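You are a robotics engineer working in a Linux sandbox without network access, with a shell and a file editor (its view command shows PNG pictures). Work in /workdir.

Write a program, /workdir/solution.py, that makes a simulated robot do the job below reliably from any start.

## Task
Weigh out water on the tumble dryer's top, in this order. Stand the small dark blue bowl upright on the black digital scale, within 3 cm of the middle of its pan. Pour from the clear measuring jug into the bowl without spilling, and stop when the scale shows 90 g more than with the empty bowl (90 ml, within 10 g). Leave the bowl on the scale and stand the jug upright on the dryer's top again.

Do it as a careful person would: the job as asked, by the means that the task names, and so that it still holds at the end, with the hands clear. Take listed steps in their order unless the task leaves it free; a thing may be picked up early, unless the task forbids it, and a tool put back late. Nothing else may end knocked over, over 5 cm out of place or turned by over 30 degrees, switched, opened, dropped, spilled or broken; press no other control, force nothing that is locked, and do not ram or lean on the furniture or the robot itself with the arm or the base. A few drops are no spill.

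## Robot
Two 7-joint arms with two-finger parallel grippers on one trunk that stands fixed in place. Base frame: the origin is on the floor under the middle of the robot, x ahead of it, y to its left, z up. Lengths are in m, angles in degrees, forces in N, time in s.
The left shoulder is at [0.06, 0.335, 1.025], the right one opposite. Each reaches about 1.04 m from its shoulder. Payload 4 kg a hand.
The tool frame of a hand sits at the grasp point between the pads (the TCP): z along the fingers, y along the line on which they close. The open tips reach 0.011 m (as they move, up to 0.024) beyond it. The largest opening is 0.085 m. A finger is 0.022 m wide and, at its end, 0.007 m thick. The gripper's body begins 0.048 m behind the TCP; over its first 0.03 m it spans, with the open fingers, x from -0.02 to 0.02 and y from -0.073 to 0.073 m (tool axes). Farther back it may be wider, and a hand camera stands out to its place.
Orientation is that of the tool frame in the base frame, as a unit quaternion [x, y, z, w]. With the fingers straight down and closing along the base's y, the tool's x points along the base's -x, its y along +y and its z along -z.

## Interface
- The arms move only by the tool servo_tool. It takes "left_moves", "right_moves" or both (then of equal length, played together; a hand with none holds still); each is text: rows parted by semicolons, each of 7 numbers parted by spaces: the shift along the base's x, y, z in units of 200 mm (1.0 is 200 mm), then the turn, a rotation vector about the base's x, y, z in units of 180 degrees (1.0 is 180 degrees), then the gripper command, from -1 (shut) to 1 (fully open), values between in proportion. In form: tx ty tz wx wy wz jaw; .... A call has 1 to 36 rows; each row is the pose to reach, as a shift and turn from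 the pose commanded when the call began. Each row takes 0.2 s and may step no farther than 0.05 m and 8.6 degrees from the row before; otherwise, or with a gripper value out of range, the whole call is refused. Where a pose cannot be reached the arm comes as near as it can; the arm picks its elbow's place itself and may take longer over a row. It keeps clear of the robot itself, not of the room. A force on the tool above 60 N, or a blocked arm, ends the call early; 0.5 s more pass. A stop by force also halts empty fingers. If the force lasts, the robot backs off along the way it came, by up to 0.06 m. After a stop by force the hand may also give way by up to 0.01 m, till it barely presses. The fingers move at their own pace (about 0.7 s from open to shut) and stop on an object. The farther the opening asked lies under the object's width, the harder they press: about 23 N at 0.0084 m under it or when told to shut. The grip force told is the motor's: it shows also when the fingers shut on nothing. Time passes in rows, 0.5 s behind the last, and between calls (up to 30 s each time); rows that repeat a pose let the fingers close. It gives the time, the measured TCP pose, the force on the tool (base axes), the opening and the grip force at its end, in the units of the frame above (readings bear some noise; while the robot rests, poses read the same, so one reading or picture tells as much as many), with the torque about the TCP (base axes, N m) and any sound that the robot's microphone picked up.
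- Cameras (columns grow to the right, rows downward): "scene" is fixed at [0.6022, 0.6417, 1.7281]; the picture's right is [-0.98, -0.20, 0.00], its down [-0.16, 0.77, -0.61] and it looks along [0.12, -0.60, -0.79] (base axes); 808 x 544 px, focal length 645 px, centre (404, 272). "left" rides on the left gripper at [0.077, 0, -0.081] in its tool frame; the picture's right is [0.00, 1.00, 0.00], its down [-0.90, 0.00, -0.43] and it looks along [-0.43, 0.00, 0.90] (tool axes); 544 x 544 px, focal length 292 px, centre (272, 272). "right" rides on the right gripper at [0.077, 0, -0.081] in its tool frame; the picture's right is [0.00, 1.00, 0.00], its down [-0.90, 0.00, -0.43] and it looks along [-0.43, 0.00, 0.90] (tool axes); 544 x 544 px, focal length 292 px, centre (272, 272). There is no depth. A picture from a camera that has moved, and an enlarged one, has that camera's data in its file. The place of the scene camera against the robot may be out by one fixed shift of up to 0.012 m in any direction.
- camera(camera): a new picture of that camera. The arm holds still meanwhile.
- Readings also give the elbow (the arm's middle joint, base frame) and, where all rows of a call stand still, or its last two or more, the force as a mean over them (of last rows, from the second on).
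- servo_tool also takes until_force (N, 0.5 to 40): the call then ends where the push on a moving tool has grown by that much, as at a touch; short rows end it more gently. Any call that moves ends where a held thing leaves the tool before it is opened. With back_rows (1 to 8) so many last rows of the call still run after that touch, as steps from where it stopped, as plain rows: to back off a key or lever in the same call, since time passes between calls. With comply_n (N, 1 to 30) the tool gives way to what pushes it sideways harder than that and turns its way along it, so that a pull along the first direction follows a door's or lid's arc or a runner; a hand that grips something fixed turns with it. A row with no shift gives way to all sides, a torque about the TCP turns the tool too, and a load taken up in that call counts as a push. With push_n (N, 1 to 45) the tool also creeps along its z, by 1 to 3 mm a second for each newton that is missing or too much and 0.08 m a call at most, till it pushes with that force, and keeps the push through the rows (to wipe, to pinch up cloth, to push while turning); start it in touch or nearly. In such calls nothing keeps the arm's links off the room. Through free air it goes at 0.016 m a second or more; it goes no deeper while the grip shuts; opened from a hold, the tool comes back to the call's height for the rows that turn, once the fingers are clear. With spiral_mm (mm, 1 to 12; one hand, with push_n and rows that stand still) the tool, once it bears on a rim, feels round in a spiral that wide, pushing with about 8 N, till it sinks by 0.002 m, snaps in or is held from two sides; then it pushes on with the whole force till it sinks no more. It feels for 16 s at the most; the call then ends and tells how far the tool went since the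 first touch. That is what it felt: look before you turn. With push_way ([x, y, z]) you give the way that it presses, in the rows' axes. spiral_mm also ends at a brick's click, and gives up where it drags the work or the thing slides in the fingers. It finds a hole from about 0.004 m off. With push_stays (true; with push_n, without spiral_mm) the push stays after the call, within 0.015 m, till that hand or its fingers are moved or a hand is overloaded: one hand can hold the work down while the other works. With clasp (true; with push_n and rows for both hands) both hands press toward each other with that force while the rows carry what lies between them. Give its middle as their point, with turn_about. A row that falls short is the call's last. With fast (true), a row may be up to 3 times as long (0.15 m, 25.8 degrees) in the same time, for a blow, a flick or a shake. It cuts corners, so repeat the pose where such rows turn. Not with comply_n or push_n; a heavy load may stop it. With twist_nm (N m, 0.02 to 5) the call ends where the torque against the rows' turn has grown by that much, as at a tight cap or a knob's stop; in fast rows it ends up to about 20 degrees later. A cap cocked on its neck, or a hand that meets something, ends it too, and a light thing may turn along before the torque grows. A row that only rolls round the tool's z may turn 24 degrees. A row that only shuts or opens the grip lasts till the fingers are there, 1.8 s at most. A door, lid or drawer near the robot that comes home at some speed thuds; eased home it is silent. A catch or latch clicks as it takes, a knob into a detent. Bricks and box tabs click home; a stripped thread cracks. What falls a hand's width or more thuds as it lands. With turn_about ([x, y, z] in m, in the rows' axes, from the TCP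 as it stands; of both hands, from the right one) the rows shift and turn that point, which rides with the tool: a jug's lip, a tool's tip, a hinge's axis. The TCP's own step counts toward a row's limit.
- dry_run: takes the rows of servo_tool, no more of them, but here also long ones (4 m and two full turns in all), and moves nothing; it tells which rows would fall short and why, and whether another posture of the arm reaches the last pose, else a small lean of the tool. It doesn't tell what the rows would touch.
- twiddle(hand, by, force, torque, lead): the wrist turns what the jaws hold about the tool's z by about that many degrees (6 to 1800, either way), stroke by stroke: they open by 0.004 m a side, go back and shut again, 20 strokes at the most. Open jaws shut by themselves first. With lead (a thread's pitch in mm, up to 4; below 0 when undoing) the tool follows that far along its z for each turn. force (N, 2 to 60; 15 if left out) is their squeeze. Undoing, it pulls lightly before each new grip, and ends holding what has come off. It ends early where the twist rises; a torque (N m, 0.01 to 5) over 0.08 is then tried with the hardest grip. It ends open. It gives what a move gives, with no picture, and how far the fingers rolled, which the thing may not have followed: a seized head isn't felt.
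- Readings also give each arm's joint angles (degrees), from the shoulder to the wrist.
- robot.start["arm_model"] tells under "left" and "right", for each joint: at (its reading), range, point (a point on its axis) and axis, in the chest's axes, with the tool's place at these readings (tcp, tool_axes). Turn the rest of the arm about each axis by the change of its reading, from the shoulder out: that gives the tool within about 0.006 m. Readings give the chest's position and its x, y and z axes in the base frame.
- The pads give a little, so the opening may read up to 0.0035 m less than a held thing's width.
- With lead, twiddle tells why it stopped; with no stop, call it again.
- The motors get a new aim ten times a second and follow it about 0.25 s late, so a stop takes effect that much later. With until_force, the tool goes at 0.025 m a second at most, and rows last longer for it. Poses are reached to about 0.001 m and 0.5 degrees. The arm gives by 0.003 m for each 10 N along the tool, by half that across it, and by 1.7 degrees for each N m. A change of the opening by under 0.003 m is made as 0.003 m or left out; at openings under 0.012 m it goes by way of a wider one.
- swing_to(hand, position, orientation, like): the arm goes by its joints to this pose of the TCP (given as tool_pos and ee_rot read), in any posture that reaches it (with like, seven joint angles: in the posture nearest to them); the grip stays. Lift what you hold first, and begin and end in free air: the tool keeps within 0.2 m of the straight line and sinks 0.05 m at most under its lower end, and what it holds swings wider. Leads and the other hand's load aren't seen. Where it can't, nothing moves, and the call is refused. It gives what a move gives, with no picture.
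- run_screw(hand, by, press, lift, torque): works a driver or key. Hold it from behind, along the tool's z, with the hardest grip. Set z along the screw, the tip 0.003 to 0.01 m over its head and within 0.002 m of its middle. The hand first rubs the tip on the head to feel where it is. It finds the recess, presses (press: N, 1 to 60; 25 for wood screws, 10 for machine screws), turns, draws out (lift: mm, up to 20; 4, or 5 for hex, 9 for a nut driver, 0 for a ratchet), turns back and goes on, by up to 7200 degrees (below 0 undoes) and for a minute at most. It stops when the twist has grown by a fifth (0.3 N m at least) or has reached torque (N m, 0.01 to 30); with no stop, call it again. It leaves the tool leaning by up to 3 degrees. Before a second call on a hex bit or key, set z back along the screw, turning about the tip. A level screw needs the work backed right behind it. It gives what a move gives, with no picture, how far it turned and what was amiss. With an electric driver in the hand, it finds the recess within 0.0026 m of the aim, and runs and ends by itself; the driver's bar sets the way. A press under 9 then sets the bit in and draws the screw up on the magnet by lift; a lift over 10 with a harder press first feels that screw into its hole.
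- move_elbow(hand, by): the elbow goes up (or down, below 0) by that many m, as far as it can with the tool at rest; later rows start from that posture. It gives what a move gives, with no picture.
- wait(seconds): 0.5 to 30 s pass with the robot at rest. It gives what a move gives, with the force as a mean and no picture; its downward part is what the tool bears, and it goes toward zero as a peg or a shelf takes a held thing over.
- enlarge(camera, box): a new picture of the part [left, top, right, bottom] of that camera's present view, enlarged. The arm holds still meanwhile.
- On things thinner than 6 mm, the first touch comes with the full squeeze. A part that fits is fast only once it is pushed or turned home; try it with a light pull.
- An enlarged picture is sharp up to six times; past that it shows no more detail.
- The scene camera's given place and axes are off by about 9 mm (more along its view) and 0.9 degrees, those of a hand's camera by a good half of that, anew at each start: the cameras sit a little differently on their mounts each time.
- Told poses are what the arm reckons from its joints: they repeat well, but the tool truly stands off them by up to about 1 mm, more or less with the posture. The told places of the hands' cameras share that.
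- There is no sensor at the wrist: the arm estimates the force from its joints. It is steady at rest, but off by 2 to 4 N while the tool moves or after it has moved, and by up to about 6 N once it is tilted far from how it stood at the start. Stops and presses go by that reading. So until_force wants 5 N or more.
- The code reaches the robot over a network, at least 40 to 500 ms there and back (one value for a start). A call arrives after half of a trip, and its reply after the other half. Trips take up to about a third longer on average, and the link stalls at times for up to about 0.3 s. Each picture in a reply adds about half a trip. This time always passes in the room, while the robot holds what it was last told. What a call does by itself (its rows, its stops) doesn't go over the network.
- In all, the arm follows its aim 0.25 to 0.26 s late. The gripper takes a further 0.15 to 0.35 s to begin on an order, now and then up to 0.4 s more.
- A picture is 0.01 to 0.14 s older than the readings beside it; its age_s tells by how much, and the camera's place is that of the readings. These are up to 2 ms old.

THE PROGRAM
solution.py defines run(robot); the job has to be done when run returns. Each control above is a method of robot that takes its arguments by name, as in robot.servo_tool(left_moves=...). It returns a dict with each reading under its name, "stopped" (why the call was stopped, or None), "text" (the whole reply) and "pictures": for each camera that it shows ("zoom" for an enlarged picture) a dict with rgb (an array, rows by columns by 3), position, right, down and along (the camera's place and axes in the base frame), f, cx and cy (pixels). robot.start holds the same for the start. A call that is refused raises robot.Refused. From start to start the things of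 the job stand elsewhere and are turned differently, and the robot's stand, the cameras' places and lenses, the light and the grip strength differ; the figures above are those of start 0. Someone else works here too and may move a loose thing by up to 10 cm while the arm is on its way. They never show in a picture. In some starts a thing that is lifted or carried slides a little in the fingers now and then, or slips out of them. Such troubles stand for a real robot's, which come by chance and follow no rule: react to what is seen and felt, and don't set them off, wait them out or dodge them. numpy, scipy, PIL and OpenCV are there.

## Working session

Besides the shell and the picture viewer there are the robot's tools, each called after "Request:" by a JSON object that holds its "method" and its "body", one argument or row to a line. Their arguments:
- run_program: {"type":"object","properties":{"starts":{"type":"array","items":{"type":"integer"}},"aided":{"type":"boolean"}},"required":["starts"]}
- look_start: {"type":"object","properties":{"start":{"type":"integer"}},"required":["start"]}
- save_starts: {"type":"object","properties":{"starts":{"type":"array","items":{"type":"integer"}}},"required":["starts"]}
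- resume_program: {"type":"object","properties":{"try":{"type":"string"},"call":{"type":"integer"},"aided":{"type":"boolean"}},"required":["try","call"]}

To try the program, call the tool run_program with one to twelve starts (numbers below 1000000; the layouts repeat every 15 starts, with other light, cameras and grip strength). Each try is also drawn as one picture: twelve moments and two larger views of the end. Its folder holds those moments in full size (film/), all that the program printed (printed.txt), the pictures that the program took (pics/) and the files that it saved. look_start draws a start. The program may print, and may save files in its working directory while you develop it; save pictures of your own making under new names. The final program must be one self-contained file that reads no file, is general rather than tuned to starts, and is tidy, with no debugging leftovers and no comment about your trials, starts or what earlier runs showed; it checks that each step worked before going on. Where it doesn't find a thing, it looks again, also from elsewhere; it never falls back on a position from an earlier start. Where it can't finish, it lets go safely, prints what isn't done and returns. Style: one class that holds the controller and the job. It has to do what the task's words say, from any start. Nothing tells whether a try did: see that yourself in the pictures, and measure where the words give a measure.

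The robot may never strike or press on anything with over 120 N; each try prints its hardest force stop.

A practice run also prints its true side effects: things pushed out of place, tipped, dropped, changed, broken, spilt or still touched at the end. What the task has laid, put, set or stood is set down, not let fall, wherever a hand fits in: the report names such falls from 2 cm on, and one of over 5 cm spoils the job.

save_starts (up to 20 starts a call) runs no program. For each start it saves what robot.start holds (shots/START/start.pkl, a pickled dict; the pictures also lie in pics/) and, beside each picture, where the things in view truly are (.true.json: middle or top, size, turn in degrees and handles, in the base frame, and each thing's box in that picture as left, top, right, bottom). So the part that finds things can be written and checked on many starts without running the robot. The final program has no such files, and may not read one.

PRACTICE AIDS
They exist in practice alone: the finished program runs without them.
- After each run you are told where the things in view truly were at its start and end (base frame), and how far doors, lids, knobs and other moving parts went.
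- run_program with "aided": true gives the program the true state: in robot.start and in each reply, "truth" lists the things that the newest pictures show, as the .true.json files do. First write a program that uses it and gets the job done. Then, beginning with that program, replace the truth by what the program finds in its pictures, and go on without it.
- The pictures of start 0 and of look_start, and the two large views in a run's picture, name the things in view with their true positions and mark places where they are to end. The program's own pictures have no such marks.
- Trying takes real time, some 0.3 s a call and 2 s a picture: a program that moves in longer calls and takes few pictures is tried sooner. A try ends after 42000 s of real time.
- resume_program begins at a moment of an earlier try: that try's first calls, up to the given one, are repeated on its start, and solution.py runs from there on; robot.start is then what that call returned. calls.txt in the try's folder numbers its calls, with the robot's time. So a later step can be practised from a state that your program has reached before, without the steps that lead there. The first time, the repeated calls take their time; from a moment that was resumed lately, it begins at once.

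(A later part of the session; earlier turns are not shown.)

Request:
{"method": "run_program", "body": {
  "starts": [44,47,50,45,48,51],
  "aided": true
}}

```text
start 44: the program ran to its end; ended at 111 s after 74 calls; force stops 0; side effects: none; picture: runs/019_start44/film.png
truly, at the start (base frame, m): lather bowl middle [0.985, 0.159, 0.871], turned -9.0 degrees; powder scale pan top [0.768, 0.07, 0.868], turned -90.0 degrees; water jug middle [0.801, -0.182, 0.922], turned -89.0 degrees; tumble dryer top top [0.882, 0.05, 0.85], turned -90.0 degrees; powder scale tare button middle [0.664, 0.015, 0.869], slid to -0.0 (shut 0.0, open 0.002); tumble dryer power button middle [0.591, -0.1, 0.76], slid to -0.0 (shut 0.0, open 0.002); tumble dryer start button middle [0.591, -0.205, 0.76], slid to -0.0 (shut 0.0, open 0.002); tumble dryer program dial middle [0.583, 0.055, 0.776], turned to 0.0 degrees (shut 0.0, open 315.0)
truly, at the end (base frame, m): lather bowl middle [0.767, 0.075, 0.889], turned -7.0 degrees; powder scale pan top [0.768, 0.07, 0.868], turned -90.0 degrees; water jug middle [0.804, -0.178, 0.922], turned -85.0 degrees; tumble dryer top top [0.882, 0.05, 0.85], turned -90.0 degrees; powder scale tare button middle [0.664, 0.015, 0.869], slid to -0.0 (shut 0.0, open 0.002); powder scale middle [0.75, 0.07, 0.859], turned -90.0 degrees; tumble dryer program dial middle [0.583, 0.055, 0.776], turned to 0.0 degrees (shut 0.0, open 315.0); vinegar bowl middle [0.74, -0.41, 0.876], turned -90.0 degrees; tumble dryer water tank middle [0.665, 0.238, 0.768], slid to 0.0 (shut 0.0, open 0.2)
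truly, parts that move: powder scale tare button slides from 0 (shut) to 2 (open) mm: -0 at the start, -0 to -0 on the way, -0 at the end; tumble dryer power button slides from 0 (shut) to 2 (open) mm: -0 at the start, -0 to -0 on the way, -0 at the end; tumble dryer start button slides from 0 (shut) to 2 (open) mm: -0 at the start, -0 to -0 on the way, -0 at the end; tumble dryer program dial turns from 0 (shut) to 315 (open) degrees: 0 at the start, 0 to 0 on the way, 0 at the end; tumble dryer water tank slides from 0 (shut) to 200 (open) mm: 0 at the start, 0 to 0 on the way, 0 at the end; kettle lid turns from 0 (shut) to 82 (open) degrees: -0 at the start, -0 to -0 on the way, -0 at the end; kettle switch turns from 0 (shut) to 14 (open) degrees: 0 at the start, 0 to 0 on the way, 0 at the end; cold tap turns from 0 (shut) to 85 (open) degrees: 0 at the start, 0 to 0 on the way, 0 at the end

start 47: the program ran to its end; ended at 171 s after 104 calls; force stops 0; side effects: none; picture: runs/019_start47/film.png
truly, at the start (base frame, m): lather bowl middle [0.674, 0.222, 0.871], turned 96.0 degrees; powder scale pan top [0.768, 0.07, 0.868], turned -90.0 degrees; water jug middle [0.711, -0.178, 0.922], turned 94.0 degrees; tumble dryer top top [0.882, 0.05, 0.85], turned -90.0 degrees; powder scale tare button middle [0.664, 0.015, 0.869], slid to -0.0 (shut 0.0, open 0.002); tumble dryer start button middle [0.591, -0.205, 0.76], slid to -0.0 (shut 0.0, open 0.002); tumble dryer power button middle [0.591, -0.1, 0.76], slid to -0.0 (shut 0.0, open 0.002); tumble dryer program dial middle [0.583, 0.055, 0.776], turned to 0.0 degrees (shut 0.0, open 315.0)
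truly, at the end (base frame, m): lather bowl middle [0.769, 0.068, 0.889], turned 100.0 degrees; powder scale pan top [0.768, 0.07, 0.868], turned -90.0 degrees; water jug middle [0.749, -0.153, 0.922], turned -90.0 degrees; tumble dryer top top [0.882, 0.05, 0.85], turned -90.0 degrees; powder scale tare button middle [0.664, 0.015, 0.869], slid to -0.0 (shut 0.0, open 0.002); powder scale middle [0.75, 0.07, 0.859], turned -90.0 degrees; tumble dryer program dial middle [0.583, 0.055, 0.776], turned to 0.0 degrees (shut 0.0, open 315.0); vinegar bowl middle [0.74, -0.41, 0.876], turned -90.0 degrees; tumble dryer water tank middle [0.665, 0.238, 0.768], slid to 0.0 (shut 0.0, open 0.2)
truly, parts that move: powder scale tare button slides from 0 (shut) to 2 (open) mm: -0 at the start, -0 to -0 on the way, -0 at the end; tumble dryer start button slides from 0 (shut) to 2 (open) mm: -0 at the start, -0 to -0 on the way, -0 at the end; tumble dryer power button slides from 0 (shut) to 2 (open) mm: -0 at the start, -0 to -0 on the way, -0 at the end; tumble dryer program dial turns from 0 (shut) to 315 (open) degrees: 0 at the start, 0 to 0 on the way, 0 at the end; tumble dryer water tank slides from 0 (shut) to 200 (open) mm: 0 at the start, 0 to 0 on the way, 0 at the end; kettle switch turns from 0 (shut) to 14 (open) degrees: 0 at the start, 0 to 0 on the way, 0 at the end; kettle lid turns from 0 (shut) to 82 (open) degrees: -0 at the start, -0 to -0 on the way, -0 at the end; washing machine soap drawer slides from 0 (shut) to 200 (open) mm: 0 at the start, 0 to 0 on the way, 0 at the end

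start 50: the program ran to its end; ended at 168 s after 93 calls; force stops 0; side effects: none; picture: runs/019_start50/film.png
truly, at the start (base frame, m): lather bowl middle [0.595, 0.187, 0.871], turned 29.0 degrees; powder scale pan top [0.718, -0.03, 0.868], turned -90.0 degrees; water jug middle [0.654, -0.209, 0.922], turned -176.0 degrees; tumble dryer top top [0.832, -0.05, 0.85], turned -90.0 degrees; powder scale tare button middle [0.614, -0.085, 0.869], slid to -0.0 (shut 0.0, open 0.002); tumble dryer program dial middle [0.533, -0.045, 0.776], turned to 0.0 degrees (shut 0.0, open 315.0); tumble dryer power button middle [0.541, -0.2, 0.76], slid to -0.0 (shut 0.0, open 0.002); powder scale middle [0.7, -0.03, 0.859], turned -90.0 degrees; tumble dryer start button middle [0.541, -0.305, 0.76], slid to -0.0 (shut 0.0, open 0.002)
truly, at the end (base frame, m): lather bowl middle [0.72, -0.034, 0.889], turned 32.0 degrees; powder scale pan top [0.718, -0.03, 0.868], turned -90.0 degrees; water jug middle [0.706, -0.251, 0.922], turned -96.0 degrees; tumble dryer top top [0.832, -0.05, 0.85], turned -90.0 degrees; powder scale tare button middle [0.614, -0.085, 0.869], slid to -0.0 (shut 0.0, open 0.002); powder scale middle [0.7, -0.03, 0.859], turned -90.0 degrees; tumble dryer water tank middle [0.615, 0.138, 0.768], slid to 0.0 (shut 0.0, open 0.2); kettle lid middle [0.951, -0.175, 1.065], turned to -0.0 degrees (shut 0.0, open 82.0); tumble dryer program dial middle [0.533, -0.045, 0.776], turned to 0.0 degrees (shut 0.0, open 315.0); kettle switch middle [0.853, -0.227, 0.888], turned to 0.0 degrees (shut 0.0, open 14.0)
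truly, parts that move: powder scale tare button slides from 0 (shut) to 2 (open) mm: -0 at the start, -0 to -0 on the way, -0 at the end; tumble dryer program dial turns from 0 (shut) to 315 (open) degrees: 0 at the start, 0 to 0 on the way, 0 at the end; tumble dryer power button slides from 0 (shut) to 2 (open) mm: -0 at the start, -0 to -0 on the way, -0 at the end; tumble dryer start button slides from 0 (shut) to 2 (open) mm: -0 at the start, -0 to -0 on the way, -0 at the end; tumble dryer water tank slides from 0 (shut) to 200 (open) mm: 0 at the start, 0 to 0 on the way, 0 at the end; kettle lid turns from 0 (shut) to 82 (open) degrees: -0 at the start, -0 to -0 on the way, -0 at the end; kettle switch turns from 0 (shut) to 14 (open) degrees: 0 at the start, 0 to 0 on the way, 0 at the end; washing machine soap drawer slides from 0 (shut) to 200 (open) mm: 0 at the start, 0 to 0 on the way, 0 at the end

start 45: the program ran to its end; ended at 162 s after 104 calls; force stops 0; side effects: none; picture: runs/019_start45/film.png
truly, at the start (base frame, m): lather bowl middle [0.884, 0.25, 0.871], turned -145.0 degrees; powder scale pan top [0.768, 0.07, 0.868], turned -90.0 degrees; water jug middle [0.741, -0.163, 0.922], turned 62.0 degrees; tumble dryer top top [0.882, 0.05, 0.85], turned -90.0 degrees; powder scale tare button middle [0.664, 0.015, 0.869], slid to -0.0 (shut 0.0, open 0.002); tumble dryer power button middle [0.591, -0.1, 0.76], slid to -0.0 (shut 0.0, open 0.002); tumble dryer start button middle [0.591, -0.205, 0.76], slid to -0.0 (shut 0.0, open 0.002); tumble dryer program dial middle [0.583, 0.055, 0.776], turned to 0.0 degrees (shut 0.0, open 315.0); powder scale middle [0.75, 0.07, 0.859], turned -90.0 degrees
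truly, at the end (base frame, m): lather bowl middle [0.764, 0.062, 0.889], turned -143.0 degrees; powder scale pan top [0.768, 0.07, 0.868], turned -90.0 degrees; water jug middle [0.755, -0.154, 0.922], turned -73.0 degrees; tumble dryer top top [0.882, 0.05, 0.85], turned -90.0 degrees; powder scale tare button middle [0.664, 0.015, 0.869], slid to -0.0 (shut 0.0, open 0.002); powder scale middle [0.75, 0.07, 0.859], turned -90.0 degrees; tumble dryer start button middle [0.591, -0.205, 0.76], slid to -0.0 (shut 0.0, open 0.002); tumble dryer program dial middle [0.583, 0.055, 0.776], turned to 0.0 degrees (shut 0.0, open 315.0); vinegar bowl middle [0.74, -0.41, 0.876], turned -90.0 degrees; tumble dryer water tank middle [0.665, 0.238, 0.768], slid to 0.0 (shut 0.0, open 0.2)
truly, parts that move: powder scale tare button slides from 0 (shut) to 2 (open) mm: -0 at the start, -0 to -0 on the way, -0 at the end; tumble dryer power button slides from 0 (shut) to 2 (open) mm: -0 at the start, -0 to -0 on the way, -0 at the end; tumble dryer start button slides from 0 (shut) to 2 (open) mm: -0 at the start, -0 to -0 on the way, -0 at the end; tumble dryer program dial turns from 0 (shut) to 315 (open) degrees: 0 at the start, 0 to 0 on the way, 0 at the end; tumble dryer water tank slides from 0 (shut) to 200 (open) mm: 0 at the start, 0 to 0 on the way, 0 at the end; kettle lid turns from 0 (shut) to 82 (open) degrees: -0 at the start, -0 to -0 on the way, -0 at the end; cold tap turns from 0 (shut) to 85 (open) degrees: 0 at the start, 0 to 0 on the way, 0 at the end; kettle switch turns from 0 (shut) to 14 (open) degrees: 0 at the start, 0 to 0 on the way, 0 at the end

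start 48: the program ran to its end; ended at 137 s after 87 calls; force stops 0; side effects: none; picture: runs/019_start48/film.png
truly, at the start (base frame, m): lather bowl middle [0.859, 0.158, 0.871], turned 59.0 degrees; powder scale pan top [0.768, -0.03, 0.868], turned -90.0 degrees; water jug middle [0.766, -0.252, 0.922], turned -167.0 degrees; tumble dryer top top [0.882, -0.05, 0.85], turned -90.0 degrees; powder scale tare button middle [0.664, -0.085, 0.869], slid to -0.0 (shut 0.0, open 0.002); tumble dryer program dial middle [0.583, -0.045, 0.776], turned to 0.0 degrees (shut 0.0, open 315.0); tumble dryer power button middle [0.591, -0.2, 0.76], slid to -0.0 (shut 0.0, open 0.002); tumble dryer start button middle [0.591, -0.305, 0.76], slid to -0.0 (shut 0.0, open 0.002); powder scale middle [0.75, -0.03, 0.859], turned -90.0 degrees; tumble dryer water tank middle [0.665, 0.138, 0.768], slid to 0.0 (shut 0.0, open 0.2)
truly, at the end (base frame, m): lather bowl middle [0.772, -0.029, 0.889], turned 62.0 degrees; powder scale pan top [0.768, -0.03, 0.868], turned -90.0 degrees; water jug middle [0.754, -0.25, 0.922], turned -86.0 degrees; tumble dryer top top [0.882, -0.05, 0.85], turned -90.0 degrees; powder scale tare button middle [0.664, -0.085, 0.869], slid to -0.0 (shut 0.0, open 0.002); powder scale middle [0.75, -0.03, 0.859], turned -90.0 degrees; tumble dryer program dial middle [0.583, -0.045, 0.776], turned to 0.0 degrees (shut 0.0, open 315.0); tumble dryer water tank middle [0.665, 0.138, 0.768], slid to 0.0 (shut 0.0, open 0.2); tumble dryer start button middle [0.591, -0.305, 0.76], slid to -0.0 (shut 0.0, open 0.002)
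truly, parts that move: powder scale tare button slides from 0 (shut) to 2 (open) mm: -0 at the start, -0 to -0 on the way, -0 at the end; tumble dryer program dial turns from 0 (shut) to 315 (open) degrees: 0 at the start, 0 to 0 on the way, 0 at the end; tumble dryer power button slides from 0 (shut) to 2 (open) mm: -0 at the start, -0 to -0 on the way, -0 at the end; tumble dryer start button slides from 0 (shut) to 2 (open) mm: -0 at the start, -0 to -0 on the way, -0 at the end; tumble dryer water tank slides from 0 (shut) to 200 (open) mm: 0 at the start, 0 to 0 on the way, 0 at the end; kettle lid turns from 0 (shut) to 82 (open) degrees: -0 at the start, -0 to -0 on the way, -0 at the end; cold tap turns from 0 (shut) to 85 (open) degrees: 0 at the start, 0 to 0 on the way, 0 at the end; kettle switch turns from 0 (shut) to 14 (open) degrees: 0 at the start, 0 to 0 on the way, 0 at the end

start 51: the program ran to its end; ended at 155 s after 89 calls; force stops 0; side effects: none; picture: runs/019_start51/film.png
truly, at the start (base frame, m): lather bowl middle [0.845, 0.205, 0.871], turned -120.0 degrees; powder scale pan top [0.818, 0.02, 0.868], turned -90.0 degrees; water jug middle [0.805, -0.2, 0.922], turned -150.0 degrees; tumble dryer top top [0.932, 0.0, 0.85], turned -90.0 degrees
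truly, at the end (base frame, m): lather bowl middle [0.819, 0.02, 0.889], turned -116.0 degrees; powder scale pan top [0.818, 0.02, 0.868], turned -90.0 degrees; water jug middle [0.801, -0.2, 0.922], turned -88.0 degrees; tumble dryer top top [0.932, 0.0, 0.85], turned -90.0 degrees; powder scale tare button middle [0.714, -0.035, 0.869], slid to -0.0 (shut 0.0, open 0.002); tumble dryer power button middle [0.641, -0.15, 0.76], slid to -0.0 (shut 0.0, open 0.002); tumble dryer start button middle [0.641, -0.255, 0.76], slid to -0.0 (shut 0.0, open 0.002); powder scale middle [0.8, 0.02, 0.859], turned -90.0 degrees; tumble dryer water tank middle [0.715, 0.188, 0.768], slid to 0.0 (shut 0.0, open 0.2); tumble dryer program dial middle [0.633, 0.005, 0.776], turned to 0.0 degrees (shut 0.0, open 315.0)
truly, parts that move: powder scale tare button slides from 0 (shut) to 2 (open) mm: -0 at the start, -0 to -0 on the way, -0 at the end; tumble dryer water tank slides from 0 (shut) to 200 (open) mm: 0 at the start, 0 to 0 on the way, 0 at the end; tumble dryer program dial turns from 0 (shut) to 315 (open) degrees: 0 at the start, 0 to 0 on the way, 0 at the end; tumble dryer power button slides from 0 (shut) to 2 (open) mm: -0 at the start, -0 to -0 on the way, -0 at the end; tumble dryer start button slides from 0 (shut) to 2 (open) mm: -0 at the start, -0 to -0 on the way, -0 at the end; kettle switch turns from 0 (shut) to 14 (open) degrees: 0 at the start, 0 to 0 on the way, 0 at the end; kettle lid turns from 0 (shut) to 82 (open) degrees: -0 at the start, -0 to -0 on the way, -0 at the end; washing machine soap drawer slides from 0 (shut) to 200 (open) mm: 0 at the start, 0 to 0 on the way, 0 at the end
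```

```bash
cd /workdir; cp dev/final.py solution.py; for s in 44 47 50 45 48 51; do echo == $s; grep "lift_jug\|tilt_through\|TILT\|WATCH\|stand_jug\|grip_handle\|turn_jug\|STOP\|REFUSED\|DRY\|SHORT\|one:" runs/019_start$s/log.txt | sed 's/ q \[[^]]*\]//' | cut -c1-170; done
```

```text
== 44
#35 t56.5 swing r swing<park<grip_handle [0.5443, -0.1852, 1.178] F [-1.5, 0.5, 0.2] gap 0.0851 
#36 t59.4 swing r swing<grip_handle<take_jug [0.7311, -0.2619, 1.1193] F [-1.9, 0.9, 1.8] gap 0.0851 
#37 t61.0 servo r grip_handle<take_jug [0.7309, -0.2618, 0.9905] F [-0.5, -0.1, 2.1] gap 0.0255 
#39 t65.0 servo r grip_handle<take_jug [0.798, -0.2596, 0.9484] F [-3.1, -1.5, 2.9] gap 0.0255 
#40 t67.0 servo r set_gap<grip_handle<take_jug [0.7985, -0.2586, 0.9484] F [-1.4, 2.0, 2.3] gap 0.0104 
  WATCH True 140 tilt 0.0 ([0.806, -0.179, 0.923], -86.0, 0)
#46 t72.7 servo r lift_jug [0.7975, -0.2294, 0.9971] F [-1.8, 0.1, -6.5] gap 0.0104 
#47 t75.0 servo r lift_jug [0.7596, -0.1534, 0.9952] F [0.6, 0.5, -6.6] gap 0.0107 
  WATCH True 140 tilt 15.0 ([0.77, -0.083, 0.947], -88.0, 17)
#52 t78.1 servo r tilt_through<tilt_through<tilt_to [0.7599, -0.1007, 1.0267] F [-0.9, 1.1, -6.6] gap 0.0104 
  TILT max 35.00 end 35.00 rows 7 True
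  WATCH True 140 tilt 35.0 ([0.772, -0.05, 0.958], -89.0, 35)
#57 t80.7 servo r tilt_through<tilt_through<tilt_to [0.7599, -0.1524, 0.9957] F [-1.5, 1.3, -5.3] gap 0.0104 
  TILT max 31.67 end 15.00 rows 6 True
#58 t85.1 servo r stand_jug [0.7987, -0.2593, 0.9629] F [-0.3, 0.5, -5.5] gap 0.0126 
#59 t86.9 servo r lower<stand_jug [0.7989, -0.2598, 0.9507] F [-0.3, -1.9, 3.4] gap 0.01 
#60 t89.5 servo r set_gap<let_go_of_handle<stand_jug [0.7982, -0.2596, 0.9501] F [-1.0, -1.2, 2.0] gap 0.0255 
#61 t91.7 servo r let_go_of_handle<stand_jug [0.7307, -0.2615, 0.9891] F [-0.8, 1.6, 0.2] gap 0.0255 
Done: the bowl stands on the scale with 90 g of water, and the jug stands on the dryer.
== 47
#32 t54.7 servo r turn_jug<take_jug [0.6571, -0.2123, 1.0497] F [1.4, 1.3, 0.7] gap 0.0364 
#34 t58.0 servo r pinch<turn_jug<take_jug [0.6568, -0.2125, 0.9891] F [1.2, 2.8, 1.2] gap 0.0364 
#35 t59.8 servo r set_gap<pinch<turn_jug [0.6568, -0.2123, 0.9895] F [2.8, 3.7, 2.3] gap 0.0063 
#36 t61.5 servo r turn_jug<take_jug [0.657, -0.2125, 1.0037] F [0.6, 2.3, -6.4] gap 0.0063 
#37 t68.8 servo r turn_jug<take_jug [0.796, -0.1785, 1.0047] F [-2.0, -0.7, -7.5] gap 0.0063 
#38 t70.7 servo r lower<turn_jug<take_jug [0.7961, -0.1772, 0.9893] F [-1.5, 0.7, -4.7] gap 0.0063 
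#39 t73.5 servo r set_gap<let_go_of_rim<turn_jug [0.7963, -0.1781, 0.9893] F [-1.4, -0.9, -2.1] gap 0.0304 
#40 t75.1 servo r let_go_of_rim<turn_jug<take_jug [0.7954, -0.1769, 1.058] F [-1.2, 0.4, -1.5] gap 0.0304 
#49 t88.8 servo r turn_jug<take_jug [0.7208, -0.0926, 1.0485] F [-0.9, -0.7, -1.2] gap 0.036 
#51 t92.0 servo r pinch<turn_jug<take_jug [0.721, -0.0931, 0.9879] F [0.6, 0.2, -0.2] gap 0.036 
#52 t93.9 servo r set_gap<pinch<turn_jug [0.721, -0.0932, 0.9882] F [0.3, -0.5, 0.7] gap 0.0053 
#53 t95.4 servo r turn_jug<take_jug [0.7212, -0.0935, 1.0019] F [0.4, 1.0, -8.9] gap 0.0053 
#54 t98.7 servo r turn_jug<take_jug [0.6932, -0.1378, 1.0035] F [-0.7, 1.4, -7.9] gap 0.0053 
#55 t100.5 servo r lower<turn_jug<take_jug [0.6929, -0.1368, 0.988] F [0.1, 0.0, -3.5] gap 0.0053 
#56 t103.1 servo r set_gap<let_go_of_rim<turn_jug [0.6926, -0.1368, 0.9881] F [-0.9, 1.7, 0.6] gap 0.0301 
#57 t104.8 servo r let_go_of_rim<turn_jug<take_jug [0.6934, -0.1371, 1.0561] F [0.1, -0.1, 0.5] gap 0.0301 
#65 t119.0 swing r swing<park<grip_handle [0.5438, -0.1854, 1.1782] F [-0.3, 1.0, -1.0] gap 0.0851 
#66 t122.0 swing r swing<grip_handle<take_jug [0.6746, -0.235, 1.1198] F [-1.9, 1.4, -0.9] gap 0.0851 
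#67 t123.6 servo r grip_handle<take_jug [0.6746, -0.2356, 0.9908] F [-0.8, 1.2, -1.6] gap 0.0259 
#69 t127.7 servo r grip_handle<take_jug [0.7422, -0.2359, 0.9483] F [-3.5, -0.2, 0.3] gap 0.0255 
#70 t129.5 servo r set_gap<grip_handle<take_jug [0.7421, -0.2342, 0.9487] F [-0.3, 2.1, -2.2] gap 0.0101 
  WATCH True 140 tilt 0.0 ([0.752, -0.154, 0.923], -90.0, 0)
#76 t135.2 servo r lift_jug [0.7424, -0.2048, 0.9967] F [-1.0, 2.3, -8.6] gap 0.0101 
#77 t137.2 servo r lift_jug [0.7626, -0.1527, 0.9949] F [-0.8, 0.8, -8.9] gap 0.0101 
  WATCH True 140 tilt 15.0 ([0.771, -0.082, 0.949], -89.0, 15)
#82 t140.2 servo r tilt_through<tilt_through<tilt_to [0.7621, -0.1006, 1.0267] F [0.6, 2.2, -8.2] gap 0.0101 
  TILT max 35.00 end 35.00 rows 7 True
  WATCH True 140 tilt 35.0 ([0.77, -0.049, 0.959], -89.0, 35)
#87 t143.1 servo r tilt_through<tilt_through<tilt_to [0.7624, -0.1522, 0.9955] F [-1.7, 2.2, -8.4] gap 0.0101 
  TILT max 31.67 end 15.00 rows 6 True
#88 t146.3 servo r stand_jug [0.7428, -0.2353, 0.963] F [0.1, 2.2, -7.7] gap 0.0105 
#89 t148.3 servo r lower<stand_jug [0.7436, -0.2362, 0.951] F [0.6, -1.7, 0.6] gap 0.0095 
#90 t151.4 servo r set_gap<let_go_of_handle<stand_jug [0.7427, -0.2363, 0.9515] F [-2.3, 0.3, 0.1] gap 0.0259 
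#91 t153.5 servo r let_go_of_handle<stand_jug [0.6744, -0.2346, 0.9882] F [-0.3, 1.1, -1.0] gap 0.0262 
Done: the bowl stands on the scale with 90 g of water, and the jug stands on the dryer.
== 50
#38 t62.8 servo r turn_jug<take_jug [0.6836, -0.1508, 1.0497] F [0.0, 0.3, 2.0] gap 0.0359 
#40 t66.5 servo r pinch<turn_jug<take_jug [0.6839, -0.1519, 0.9876] F [-0.7, -2.0, 2.0] gap 0.0359 
#41 t68.5 servo r set_gap<pinch<turn_jug [0.6836, -0.1516, 0.988] F [-1.9, -2.8, 0.7] gap 0.0055 
#42 t70.8 servo r turn_jug<take_jug [0.6833, -0.1513, 1.004] F [-1.2, -0.8, -4.7] gap 0.0066 
#43 t76.2 servo r turn_jug<take_jug [0.6464, -0.2223, 1.0034] F [-0.2, -0.9, -1.3] gap 0.0047 
#44 t78.2 servo r lower<turn_jug<take_jug [0.6459, -0.2225, 0.9974] F [-4.8, -2.5, 13.8] gap 0.0043 
#45 t82.0 servo r set_gap<let_go_of_rim<turn_jug [0.6457, -0.2228, 0.9961] F [-1.0, -0.8, 2.1] gap 0.03 
#46 t83.8 servo r let_go_of_rim<turn_jug<take_jug [0.6458, -0.2216, 1.057] F [-3.3, -1.7, 2.2] gap 0.03 
#54 t98.8 swing r swing<park<grip_handle [0.5444, -0.1847, 1.1787] F [-0.3, -1.1, 5.1] gap 0.085 
#55 t106.1 swing r swing<grip_handle<take_jug [0.6178, -0.3237, 1.1198] F [-0.2, 0.5, 4.0] gap 0.085 
#56 t108.5 servo r grip_handle<take_jug [0.6182, -0.3232, 0.9908] F [0.8, -1.9, 4.6] gap 0.0257 
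#58 t113.0 servo r grip_handle<take_jug [0.6851, -0.3313, 0.9481] F [-0.1, -2.3, 5.2] gap 0.0257 
#59 t115.2 servo r set_gap<grip_handle<take_jug [0.6851, -0.3305, 0.9481] F [-0.7, 1.7, 2.8] gap 0.0105 
  WATCH True 140 tilt 0.0 ([0.704, -0.252, 0.923], -94.0, 0)
#65 t122.0 servo r lift_jug [0.6887, -0.301, 0.9977] F [-1.4, 0.0, -3.2] gap 0.0105 
#66 t124.0 servo r lift_jug [0.713, -0.253, 0.9952] F [0.4, -1.6, -2.6] gap 0.0105 
  WATCH True 140 tilt 15.0 ([0.725, -0.182, 0.948], -88.0, 16)
#71 t128.2 servo r tilt_through<tilt_through<tilt_to [0.713, -0.2006, 1.0263] F [0.6, -1.1, -3.7] gap 0.0101 
  TILT max 35.00 end 35.00 rows 7 True
  WATCH True 140 tilt 35.0 ([0.725, -0.149, 0.959], -88.0, 35)
#76 t132.9 servo r tilt_through<tilt_through<tilt_to [0.7134, -0.2537, 0.9958] F [-2.0, -1.9, -2.3] gap 0.0105 
  TILT max 31.67 end 15.00 rows 6 True
#77 t136.1 servo r stand_jug [0.6851, -0.3317, 0.9634] F [1.2, -2.4, -3.0] gap 0.0113 
#78 t138.3 servo r lower<stand_jug [0.6849, -0.3315, 0.9492] F [-0.2, -3.4, 6.0] gap 0.0101 
#79 t141.1 servo r set_gap<let_go_of_handle<stand_jug [0.6846, -0.331, 0.9487] F [-0.1, -1.3, 3.9] gap 0.0257 
#80 t143.4 servo r let_go_of_handle<stand_jug [0.6175, -0.3242, 0.9885] F [-0.7, -0.4, 5.0] gap 0.0257 
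Done: the bowl stands on the scale with 90 g of water, and the jug stands on the dryer.
== 45
#32 t52.1 servo r turn_jug<take_jug [0.7675, -0.2225, 1.049] F [-1.2, 0.7, 0.0] gap 0.036 
#34 t55.2 servo r pinch<turn_jug<take_jug [0.7681, -0.2226, 0.9884] F [-1.2, 1.3, 1.5] gap 0.036 
#35 t57.2 servo r set_gap<pinch<turn_jug [0.7684, -0.2224, 0.9899] F [-0.7, 1.9, 1.1] gap 0.0064 
#36 t58.5 servo r turn_jug<take_jug [0.7681, -0.222, 1.0043] F [-0.5, 0.8, -8.3] gap 0.0064 
#37 t64.6 servo r turn_jug<take_jug [0.6985, -0.1647, 1.0031] F [1.7, -0.7, -6.2] gap 0.0064 
#38 t66.4 servo r lower<turn_jug<take_jug [0.6985, -0.1639, 0.9899] F [-0.9, 0.2, -0.1] gap 0.0064 
#39 t69.4 servo r set_gap<let_go_of_rim<turn_jug [0.6983, -0.1642, 0.9899] F [1.7, 1.0, 1.3] gap 0.0299 
#40 t71.0 servo r let_go_of_rim<turn_jug<take_jug [0.6985, -0.1645, 1.0577] F [0.8, -0.1, 0.7] gap 0.0299 
#49 t81.8 servo r turn_jug<take_jug [0.7337, -0.1958, 1.0484] F [1.2, 0.7, 1.1] gap 0.0365 
#51 t85.0 servo r pinch<turn_jug<take_jug [0.7338, -0.1962, 0.9877] F [0.2, -1.1, 1.3] gap 0.0365 
#52 t87.1 servo r set_gap<pinch<turn_jug [0.7337, -0.1961, 0.9882] F [1.2, 0.6, 0.4] gap 0.0055 
#53 t88.8 servo r turn_jug<take_jug [0.734, -0.1962, 1.0027] F [0.7, 0.4, -7.6] gap 0.0055 
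#54 t91.5 servo r turn_jug<take_jug [0.7056, -0.1759, 1.0022] F [0.9, -0.3, -6.9] gap 0.0055 
#55 t93.3 servo r lower<turn_jug<take_jug [0.7053, -0.1757, 0.9883] F [-0.7, 0.1, -0.6] gap 0.0055 
#56 t95.9 servo r set_gap<let_go_of_rim<turn_jug [0.7051, -0.176, 0.9884] F [0.3, -0.2, 0.7] gap 0.0299 
#57 t97.5 servo r let_go_of_rim<turn_jug<take_jug [0.7054, -0.1755, 1.0556] F [-0.3, 0.8, -0.1] gap 0.0299 
#65 t108.5 swing r swing<park<grip_handle [0.5446, -0.185, 1.1788] F [1.4, 0.9, 1.0] gap 0.0853 
#66 t111.8 swing r swing<grip_handle<take_jug [0.7053, -0.255, 1.1197] F [0.4, 2.2, 0.6] gap 0.0853 
#67 t113.6 servo r grip_handle<take_jug [0.7051, -0.2542, 0.991] F [-0.6, 2.5, -1.2] gap 0.0264 
#69 t117.5 servo r grip_handle<take_jug [0.7696, -0.2359, 0.9477] F [-0.6, 0.7, -0.5] gap 0.0264 
#70 t119.4 servo r set_gap<grip_handle<take_jug [0.7694, -0.2334, 0.948] F [-1.1, 4.0, 1.7] gap 0.0099 
  WATCH True 140 tilt 0.0 ([0.756, -0.154, 0.923], -73.0, 0)
#76 t125.3 servo r lift_jug [0.7605, -0.206, 0.9968] F [0.1, 1.5, -8.4] gap 0.0099 
#77 t127.1 servo r lift_jug [0.758, -0.1537, 0.9946] F [0.1, 2.0, -6.5] gap 0.0099 
  WATCH True 140 tilt 15.0 ([0.769, -0.081, 0.95], -90.0, 15)
#82 t129.9 servo r tilt_through<tilt_through<tilt_to [0.7591, -0.1019, 1.0267] F [0.2, 2.7, -7.3] gap 0.0099 
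  TILT max 35.00 end 35.00 rows 7 True
  WATCH True 140 tilt 35.0 ([0.768, -0.049, 0.961], -90.0, 34)
#87 t132.2 servo r tilt_through<tilt_through<tilt_to [0.7578, -0.1525, 0.9941] F [0.0, 2.2, -6.7] gap 0.0099 
  TILT max 31.67 end 15.00 rows 6 True
#88 t135.4 servo r stand_jug [0.7701, -0.2357, 0.9628] F [-0.3, 2.0, -7.0] gap 0.0099 
#89 t137.2 servo r lower<stand_jug [0.7702, -0.2355, 0.9498] F [0.2, 0.0, 0.6] gap 0.0099 
#90 t140.1 servo r set_gap<let_go_of_handle<stand_jug [0.7691, -0.2349, 0.9477] F [-0.3, 1.3, 0.4] gap 0.0261 
#91 t142.1 servo r let_go_of_handle<stand_jug [0.7047, -0.2551, 0.9885] F [-0.5, 2.8, 0.3] gap 0.0264 
Done: the bowl stands on the scale with 90 g of water, and the jug stands on the dryer.
== 48
#32 t53.5 servo r turn_jug<take_jug [0.7848, -0.1885, 1.0485] F [-0.5, -1.2, 1.1] gap 0.0364 
#34 t56.7 servo r pinch<turn_jug<take_jug [0.7854, -0.1893, 0.9886] F [0.1, -1.0, 3.0] gap 0.036 
#35 t58.8 servo r set_gap<pinch<turn_jug [0.7852, -0.189, 0.9885] F [-0.1, -3.1, 2.1] gap 0.006 
#36 t60.3 servo r turn_jug<take_jug [0.7853, -0.1889, 1.0035] F [-0.9, -2.1, -6.0] gap 0.006 
#37 t65.3 servo r turn_jug<take_jug [0.6936, -0.2223, 1.0027] F [0.7, 0.5, -6.7] gap 0.006 
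#38 t67.0 servo r lower<turn_jug<take_jug [0.6938, -0.223, 0.9888] F [-0.4, -0.7, 0.4] gap 0.006 
#39 t69.9 servo r set_gap<let_go_of_rim<turn_jug [0.6936, -0.2229, 0.9889] F [0.0, -0.4, 1.0] gap 0.03 
#40 t71.4 servo r let_go_of_rim<turn_jug<take_jug [0.694, -0.2233, 1.0568] F [0.3, -0.7, 0.5] gap 0.03 
#48 t84.5 swing r swing<park<grip_handle [0.5443, -0.1848, 1.1791] F [1.4, -1.6, 1.8] gap 0.0852 
#49 t87.5 swing r swing<grip_handle<take_jug [0.6775, -0.3347, 1.1195] F [0.3, -2.8, 2.3] gap 0.0852 
#50 t89.0 servo r grip_handle<take_jug [0.6776, -0.3348, 0.9907] F [1.3, -2.4, 2.5] gap 0.0256 
#52 t93.0 servo r grip_handle<take_jug [0.745, -0.3326, 0.9484] F [-0.7, -3.6, 3.6] gap 0.0256 
#53 t94.9 servo r set_gap<grip_handle<take_jug [0.7458, -0.3316, 0.948] F [0.0, -0.5, 2.2] gap 0.01 
  WATCH True 140 tilt 0.0 ([0.754, -0.251, 0.923], -86.0, 0)
#59 t100.0 servo r lift_jug [0.7451, -0.3023, 0.9973] F [1.3, -3.0, -4.8] gap 0.01 
#60 t101.8 servo r lift_jug [0.7651, -0.2545, 0.9943] F [0.4, -2.7, -4.5] gap 0.01 
  WATCH True 140 tilt 15.0 ([0.776, -0.181, 0.95], -88.0, 15)
#65 t104.5 servo r tilt_through<tilt_through<tilt_to [0.7651, -0.2005, 1.0261] F [-0.1, -4.0, -4.9] gap 0.01 
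  TILT max 35.00 end 35.00 rows 7 True
  WATCH True 140 tilt 35.0 ([0.776, -0.148, 0.96], -87.0, 34)
#70 t107.0 servo r tilt_through<tilt_through<tilt_to [0.7654, -0.2522, 0.9953] F [-0.4, -2.1, -5.2] gap 0.01 
  TILT max 31.67 end 15.00 rows 6 True
#71 t111.0 servo r stand_jug [0.7457, -0.3324, 0.9636] F [-1.0, -2.4, -5.4] gap 0.01 
#72 t113.0 servo r lower<stand_jug [0.7453, -0.3318, 0.9495] F [0.9, -4.5, 1.7] gap 0.01 
#73 t116.2 servo r set_gap<let_go_of_handle<stand_jug [0.7458, -0.3325, 0.948] F [0.2, -2.9, 2.7] gap 0.0256 
#74 t118.3 servo r let_go_of_handle<stand_jug [0.6774, -0.3351, 0.9885] F [0.5, -1.7, 1.1] gap 0.0256 
Done: the bowl stands on the scale with 90 g of water, and the jug stands on the dryer.
== 51
   SHORT [array([ 0.0019, -0.0007,  0.0195]), array([0.0027, 0.0044, 0.003 ])]
#34 t61.5 servo r turn_jug<take_jug [0.8033, -0.1348, 1.0493] F [-1.4, -1.0, -1.7] gap 0.036 
#36 t65.0 servo r pinch<turn_jug<take_jug [0.8031, -0.1357, 0.9888] F [-1.0, -1.1, -1.1] gap 0.036 
#37 t67.5 servo r set_gap<pinch<turn_jug [0.8034, -0.1358, 0.9893] F [-0.9, -2.7, -0.1] gap 0.0065 
#38 t69.0 servo r turn_jug<take_jug [0.8037, -0.1358, 1.0032] F [-0.3, -0.3, -8.9] gap 0.0065 
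#39 t72.9 servo r turn_jug<take_jug [0.7431, -0.1737, 1.0041] F [-0.5, -0.9, -6.3] gap 0.0065 
#40 t74.9 servo r lower<turn_jug<take_jug [0.7431, -0.1729, 0.9891] F [-1.1, 0.0, -1.7] gap 0.0065 
#41 t77.7 servo r set_gap<let_go_of_rim<turn_jug [0.7429, -0.1728, 0.9891] F [-0.9, 0.1, 1.5] gap 0.03 
#42 t79.4 servo r let_go_of_rim<turn_jug<take_jug [0.7433, -0.1732, 1.0573] F [-2.4, -0.7, 0.6] gap 0.03 
#50 t94.9 swing r swing<park<grip_handle [0.5439, -0.1851, 1.1785] F [-0.7, -0.9, -1.7] gap 0.0848 
#51 t98.0 swing r swing<grip_handle<take_jug [0.7226, -0.2816, 1.1207] F [-1.4, 0.5, -1.5] gap 0.0848 
#52 t99.7 servo r grip_handle<take_jug [0.7229, -0.2823, 0.9904] F [-1.4, -0.3, -3.5] gap 0.0256 
#54 t104.0 servo r grip_handle<take_jug [0.7903, -0.2826, 0.9477] F [-2.8, -0.6, -1.0] gap 0.0256 
#55 t106.3 servo r set_gap<grip_handle<take_jug [0.7904, -0.2814, 0.9483] F [-2.0, 3.1, -2.4] gap 0.0103 
  WATCH True 140 tilt 0.0 ([0.801, -0.201, 0.923], -88.0, 0)
#61 t112.8 servo r lift_jug [0.7906, -0.2521, 0.9972] F [-0.3, -1.0, -10.9] gap 0.01 
#62 t114.7 servo r lift_jug [0.8118, -0.2018, 0.9951] F [-0.1, -0.2, -9.1] gap 0.01 
  WATCH True 140 tilt 15.0 ([0.823, -0.13, 0.95], -88.0, 15)
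#67 t118.4 servo r tilt_through<tilt_through<tilt_to [0.8113, -0.1492, 1.0263] F [-2.0, -2.0, -10.7] gap 0.01 
  TILT max 35.00 end 35.00 rows 7 True
  WATCH True 140 tilt 35.0 ([0.822, -0.097, 0.959], -87.0, 35)
#72 t121.9 servo r tilt_through<tilt_through<tilt_to [0.8116, -0.2009, 0.9957] F [-1.8, 0.8, -9.6] gap 0.01 
  TILT max 31.67 end 15.00 rows 6 True
#73 t125.8 servo r stand_jug [0.7902, -0.282, 0.964] F [-1.5, -0.3, -9.1] gap 0.01 
#74 t127.7 servo r lower<stand_jug [0.7912, -0.2829, 0.9505] F [-0.7, -2.8, -1.4] gap 0.01 
#75 t131.3 servo r set_gap<let_go_of_handle<stand_jug [0.7908, -0.2822, 0.947] F [-2.4, -0.3, -3.1] gap 0.0256 
#76 t133.4 servo r let_go_of_handle<stand_jug [0.723, -0.2819, 0.9889] F [-0.3, -0.6, -2.4] gap 0.0256 
Done: the bowl stands on the scale with 90 g of water, and the jug stands on the dryer.
```

```bash
cd /workdir; sed -n 1,200p runs/019_start50/log.txt | grep -n "" | sed -n 22,62p | cut -c1-230; ls runs/019_start50/film; echo; grep -B6 -A8 SHORT runs/019_start51/log.txt | cut -c1-250; grep -h "turn_jug" runs/01[2-9]*/log.txt | grep "lower<" | sed 's/ q \[[^]]*\]//' | cut -c1-200
```

```text
22:#26 t47.4 servo l let_go_of_rim<carry_bowl<centre_bowl [0.7081, 0.0093, 0.98] F [0.5, -1.9, -4.6] gap 0.0304 q [28, 44, 3, 59, -1, 54, -38] 
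23:#27 t49.0 servo l park<survey<centre_bowl [0.7077, 0.0095, 1.0898] F [1.3, -1.2, -0.1] gap 0.0304 q [28, 43, 3, 40, -1, 73, -38] 
24:#28 t51.6 servo l set_gap<park<survey [0.7079, 0.0094, 1.0901] F [1.3, -1.5, 1.3] gap 0.085 q [28, 42, 3, 41, -1, 73, -38] 
25:#29 t55.0 swing l swing<park<survey [0.5444, 0.1848, 1.1785] F [4.3, -5.1, -2.9] gap 0.085 q [14, 0, -12, 96, 20, 47, -35] 
26:  pic13 read_display 140 
27:  pic14 read_display 140 
28:  pic14 find_bowl [0.7215, -0.0323, 0.868] ([0.72, -0.034, 0.889], 32.0, 0)
29:  pic15 find_jug [0.67, -0.206, 0.85] ([0.654, -0.209, 0.922], -176.0, 0)
30:#34 t59.0 servo r see_jug<survey<take_jug [0.5733, -0.2121, 1.1403] F [-1.2, -0.4, 3.7] gap 0.085 q [9, 6, -10, 93, 14, 48, -26] 
31:  pic16 find_jug [0.672, -0.208, 0.85] ([0.654, -0.209, 0.922], -176.0, 0)
32:  pic17 measure_jug ([0.6696, -0.2074, 0.85], np.float64(-176.0), np.float64(0.0815)) ([0.654, -0.209, 0.922], -176.0, 0)
33:#38 t62.8 servo r turn_jug<take_jug [0.6836, -0.1508, 1.0497] F [0.0, 0.3, 2.0] gap 0.0359 q [20, 42, -6, 46, 17, 83, -40] 
34:  pic18 find_jug [0.6736, -0.2074, 0.85] ([0.654, -0.209, 0.922], -176.0, 0)
35:#40 t66.5 servo r pinch<turn_jug<take_jug [0.6839, -0.1519, 0.9876] F [-0.7, -2.0, 2.0] gap 0.0359 q [19, 43, -6, 56, 17, 72, -42] 
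36:#41 t68.5 servo r set_gap<pinch<turn_jug [0.6836, -0.1516, 0.988] F [-1.9, -2.8, 0.7] gap 0.0055 q [19, 43, -6, 56, 17, 72, -42] 
37:#42 t70.8 servo r turn_jug<take_jug [0.6833, -0.1513, 1.004] F [-1.2, -0.8, -4.7] gap 0.0066 q [19, 42, -6, 54, 17, 75, -42] 
38:#43 t76.2 servo r turn_jug<take_jug [0.6464, -0.2223, 1.0034] F [-0.2, -0.9, -1.3] gap 0.0047 q [-15, 39, -38, 68, 14, 67, 52] 
39:#44 t78.2 servo r lower<turn_jug<take_jug [0.6459, -0.2225, 0.9974] F [-4.8, -2.5, 13.8] gap 0.0043 q [-15, 39, -38, 70, 14, 66, 53] 
40:#45 t82.0 servo r set_gap<let_go_of_rim<turn_jug [0.6457, -0.2228, 0.9961] F [-1.0, -0.8, 2.1] gap 0.03 q [-15, 39, -38, 70, 14, 66, 53] 
41:#46 t83.8 servo r let_go_of_rim<turn_jug<take_jug [0.6458, -0.2216, 1.057] F [-3.3, -1.7, 2.2] gap 0.03 q [-14, 37, -38, 61, 12, 76, 53] 
42:#47 t85.0 servo r park<survey<take_jug [0.6461, -0.2221, 1.0896] F [1.4, -0.5, 1.2] gap 0.03 q [-12, 37, -38, 55, 12, 82, 54] 
43:#48 t87.5 servo r set_gap<park<survey [0.6463, -0.2223, 1.0895] F [1.3, -0.4, 1.4] gap 0.085 q [-12, 37, -38, 55, 12, 82, 54] 
44:#49 t92.8 swing r swing<park<survey [0.5449, -0.1854, 1.1788] F [-0.3, 0.0, 1.2] gap 0.085 q [10, 0, -15, 96, 19, 47, -34] 
45:  pic19 find_jug [0.702, -0.238, 0.85] ([0.7, -0.252, 0.922], -95.0, 0)
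46:#51 t95.5 servo r see_jug<survey<take_jug [0.6053, -0.2447, 1.1393] F [0.8, -1.6, 2.7] gap 0.085 q [2, 9, -11, 89, 10, 47, -18] 
47:  pic20 find_jug [0.704, -0.236, 0.85] ([0.7, -0.252, 0.922], -95.0, 0)
48:  pic21 measure_jug ([0.7019, -0.2372, 0.85], np.float64(-96.0), np.float64(0.0815)) ([0.7, -0.252, 0.922], -95.0, 0)
49:#54 t98.8 swing r swing<park<grip_handle [0.5444, -0.1847, 1.1787] F [-0.3, -1.1, 5.1] gap 0.085 q [11, 0, -14, 96, 20, 47, -35] 
50:#55 t106.1 swing r swing<grip_handle<take_jug [0.6178, -0.3237, 1.1198] F [-0.2, 0.5, 4.0] gap 0.085 q [-58, 36, -97, 115, -81, -55, 92] 
51:#56 t108.5 servo r grip_handle<take_jug [0.6182, -0.3232, 0.9908] F [0.8, -1.9, 4.6] gap 0.0257 q [-45, 48, -81, 128, -55, -64, 69] 
52:  there True ([0.7, -0.252, 0.922], -95.0, 0)
53:#58 t113.0 servo r grip_handle<take_jug [0.6851, -0.3313, 0.9481] F [-0.1, -2.3, 5.2] gap 0.0257 q [-40, 57, -73, 119, -47, -62, 72] 
54:#59 t115.2 servo r set_gap<grip_handle<take_jug [0.6851, -0.3305, 0.9481] F [-0.7, 1.7, 2.8] gap 0.0105 q [-41, 57, -73, 119, -47, -62, 71] 
55:#60 t117.4 servo l watch<watch [0.5877, 0.0972, 1.0248] F [1.0, -1.6, -0.2] gap 0.085 q [-30, 27, -56, 115, -35, 0, 7] 
56:  pic24 read_display 140 
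57:  pic25 read_display 140 
58:  pic25 find_bowl [0.7196, -0.0325, 0.868] ([0.72, -0.034, 0.889], 32.0, 0)
59:  WATCH True 140 tilt 0.0 ([0.704, -0.252, 0.923], -94.0, 0)
60:#65 t122.0 servo r lift_jug [0.6887, -0.301, 0.9977] F [-1.4, 0.0, -3.2] gap 0.0105 q [-30, 49, -71, 114, -60, -68, 83] 
61:#66 t124.0 servo r lift_jug [0.713, -0.253, 0.9952] F [0.4, -1.6, -2.6] gap 0.0105 q [-26, 51, -70, 109, -58, -64, 87] 
62:  pic27 read_display 140 
00_0s.png
01_20s.png
02_33s.png
03_49s.png
04_60s.png
05_76s.png
06_87s.png
07_99s.png
08_113s.png
09_133s.png
10_149s.png
11_168s.png

#19 t38.5 servo l carry_bowl<centre_bowl [0.7973, 0.0585, 0.9283] F [-0.2, 1.1, -0.6] gap 0.006 q [20, 57, -6, 42, 13, 58, -55] 
#20 t40.6 servo l lower<carry_bowl<centre_bowl [0.7968, 0.0578, 0.9115] F [0.3, 0.7, 2.5] gap 0.006 q [20, 57, -6, 45, 13, 55, -55] 
#21 t42.6 servo l set_gap<let_go_of_rim<carry_bowl [0.7968, 0.0577, 0.9098] F [-1.3, 0.4, -0.2] gap 0.03 q [20, 57, -6, 44, 13, 56, -55] 
#22 t44.3 servo l let_go_of_rim<carry_bowl<centre_bowl [0.7969, 0.0579, 0.9791] F [-1.2, -0.1, 0.7] gap 0.03 q [21, 56, -6, 34, 12, 67, -53] 
#23 t46.6 servo l park<survey<centre_bowl [0.795, 0.0583, 1.0705] F [-0.2, 0.9, 0.1] gap 0.03 q [22, 63, -5, 1, 10, 92, -48] 
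   TEXT {'left hand out of reach, approached as far as the arm can': 'row 4 (row 4: joint 4 at its end (1 is at the shoulder); short by 0.019 m and 0.0 degrees)'}
   SHORT [array([ 0.0019, -0.0007,  0.0195]), array([0.0027, 0.0044, 0.003 ])]
#24 t48.7 servo l set_gap<park<survey [0.795, 0.0583, 1.0707] F [-0.2, 0.7, 0.2] gap 0.0848 q [22, 63, -5, 1, 10, 92, -48] 
#25 t53.7 swing l swing<park<survey [0.5442, 0.1845, 1.1787] F [0.4, 0.1, 1.8] gap 0.0848 q [15, 0, -11, 96, 20, 47, -35] 
  pic12 read_display 140 
  pic13 read_display 140 
  pic13 find_bowl [0.8217, 0.0201, 0.868] ([0.819, 0.02, 0.889], -116.0, 0)
  pic14 find_jug [0.818, -0.19, 0.85] ([0.805, -0.2, 0.922], -150.0, 0)
#30 t58.0 servo r see_jug<survey<take_jug [0.7213, -0.197, 1.1396] F [-1.2, 0.9, -0.5] gap 0.0852 q [18, 26, 5, 66, 5, 54, -16] 
  pic15 find_jug [0.82, -0.192, 0.85] ([0.805, -0.2, 0.922], -150.0, 0)
#38 t73.1 servo r lower<turn_jug<take_jug [0.6931, -0.1606, 0.9951] F [-1.0, -1.8, -8.5] gap 0.0059 STOP stopped in row 7 (right hand): the force on the tool changed by as much as was asked; the comma
#44 t78.2 servo r lower<turn_jug<take_jug [0.7898, -0.1786, 0.9922] F [1.4, -1.7, -3.8] gap 0.0061 STOP stopped in row 6 (right hand): the force on the tool changed by as much as was asked; the comman
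#61 t111.2 servo r lower<turn_jug<take_jug [0.6877, -0.1378, 0.9882] F [0.4, -0.3, 0.9] gap 0.0052 
#41 t71.4 servo r lower<turn_jug<take_jug [0.6933, -0.2205, 0.9972] F [1.6, 2.3, -4.4] gap 0.0059 STOP stopped in row 6 (right hand): the force on the tool changed by as much as was asked; the command
#38 t73.6 servo r lower<turn_jug<take_jug [0.6471, -0.2207, 0.9879] F [-0.7, 0.5, -2.8] gap 0.0054 
#38 t79.8 servo r lower<turn_jug<take_jug [0.6544, -0.2231, 0.9881] F [1.2, 3.2, -0.9] gap 0.0055 
#38 t73.9 servo r lower<turn_jug<take_jug [0.7957, -0.1745, 0.989] F [-2.2, -4.1, -4.8] gap 0.0067 
#55 t108.6 servo r lower<turn_jug<take_jug [0.6921, -0.1348, 0.9887] F [-1.6, -0.6, -0.9] gap 0.0049 
#38 t84.3 servo r lower<turn_jug<take_jug [0.6976, -0.2128, 0.9932] F [-0.9, 0.3, -4.5] gap 0.0056 STOP stopped in row 6 (right hand): the force on the tool changed by as much as was asked; the comman
#55 t117.4 servo r lower<turn_jug<take_jug [0.7045, -0.2234, 0.9896] F [-3.1, 1.2, 2.5] gap 0.0052 
#38 t75.3 servo r lower<turn_jug<take_jug [0.7917, -0.179, 0.989] F [0.3, -1.0, -6.9] gap 0.0064 
#38 t79.5 servo r lower<turn_jug<take_jug [0.6548, -0.2231, 0.9881] F [0.0, 3.0, -2.5] gap 0.0055 
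#40 t71.0 servo r lower<turn_jug<take_jug [0.7452, -0.1704, 0.9893] F [-1.9, -2.2, -2.4] gap 0.0065 
#38 t66.4 servo r lower<turn_jug<take_jug [0.6985, -0.1639, 0.9899] F [-0.9, 0.2, -0.1] gap 0.0064 
#55 t93.3 servo r lower<turn_jug<take_jug [0.7053, -0.1757, 0.9883] F [-0.7, 0.1, -0.6] gap 0.0055 
#38 t70.7 servo r lower<turn_jug<take_jug [0.7961, -0.1772, 0.9893] F [-1.5, 0.7, -4.7] gap 0.0063 
#55 t100.5 servo r lower<turn_jug<take_jug [0.6929, -0.1368, 0.988] F [0.1, 0.0, -3.5] gap 0.0053 
#38 t67.0 servo r lower<turn_jug<take_jug [0.6938, -0.223, 0.9888] F [-0.4, -0.7, 0.4] gap 0.006 
#44 t78.2 servo r lower<turn_jug<take_jug [0.6459, -0.2225, 0.9974] F [-4.8, -2.5, 13.8] gap 0.0043 
#40 t74.9 servo r lower<turn_jug<take_jug [0.7431, -0.1729, 0.9891] F [-1.1, 0.0, -1.7] gap 0.0065 
```

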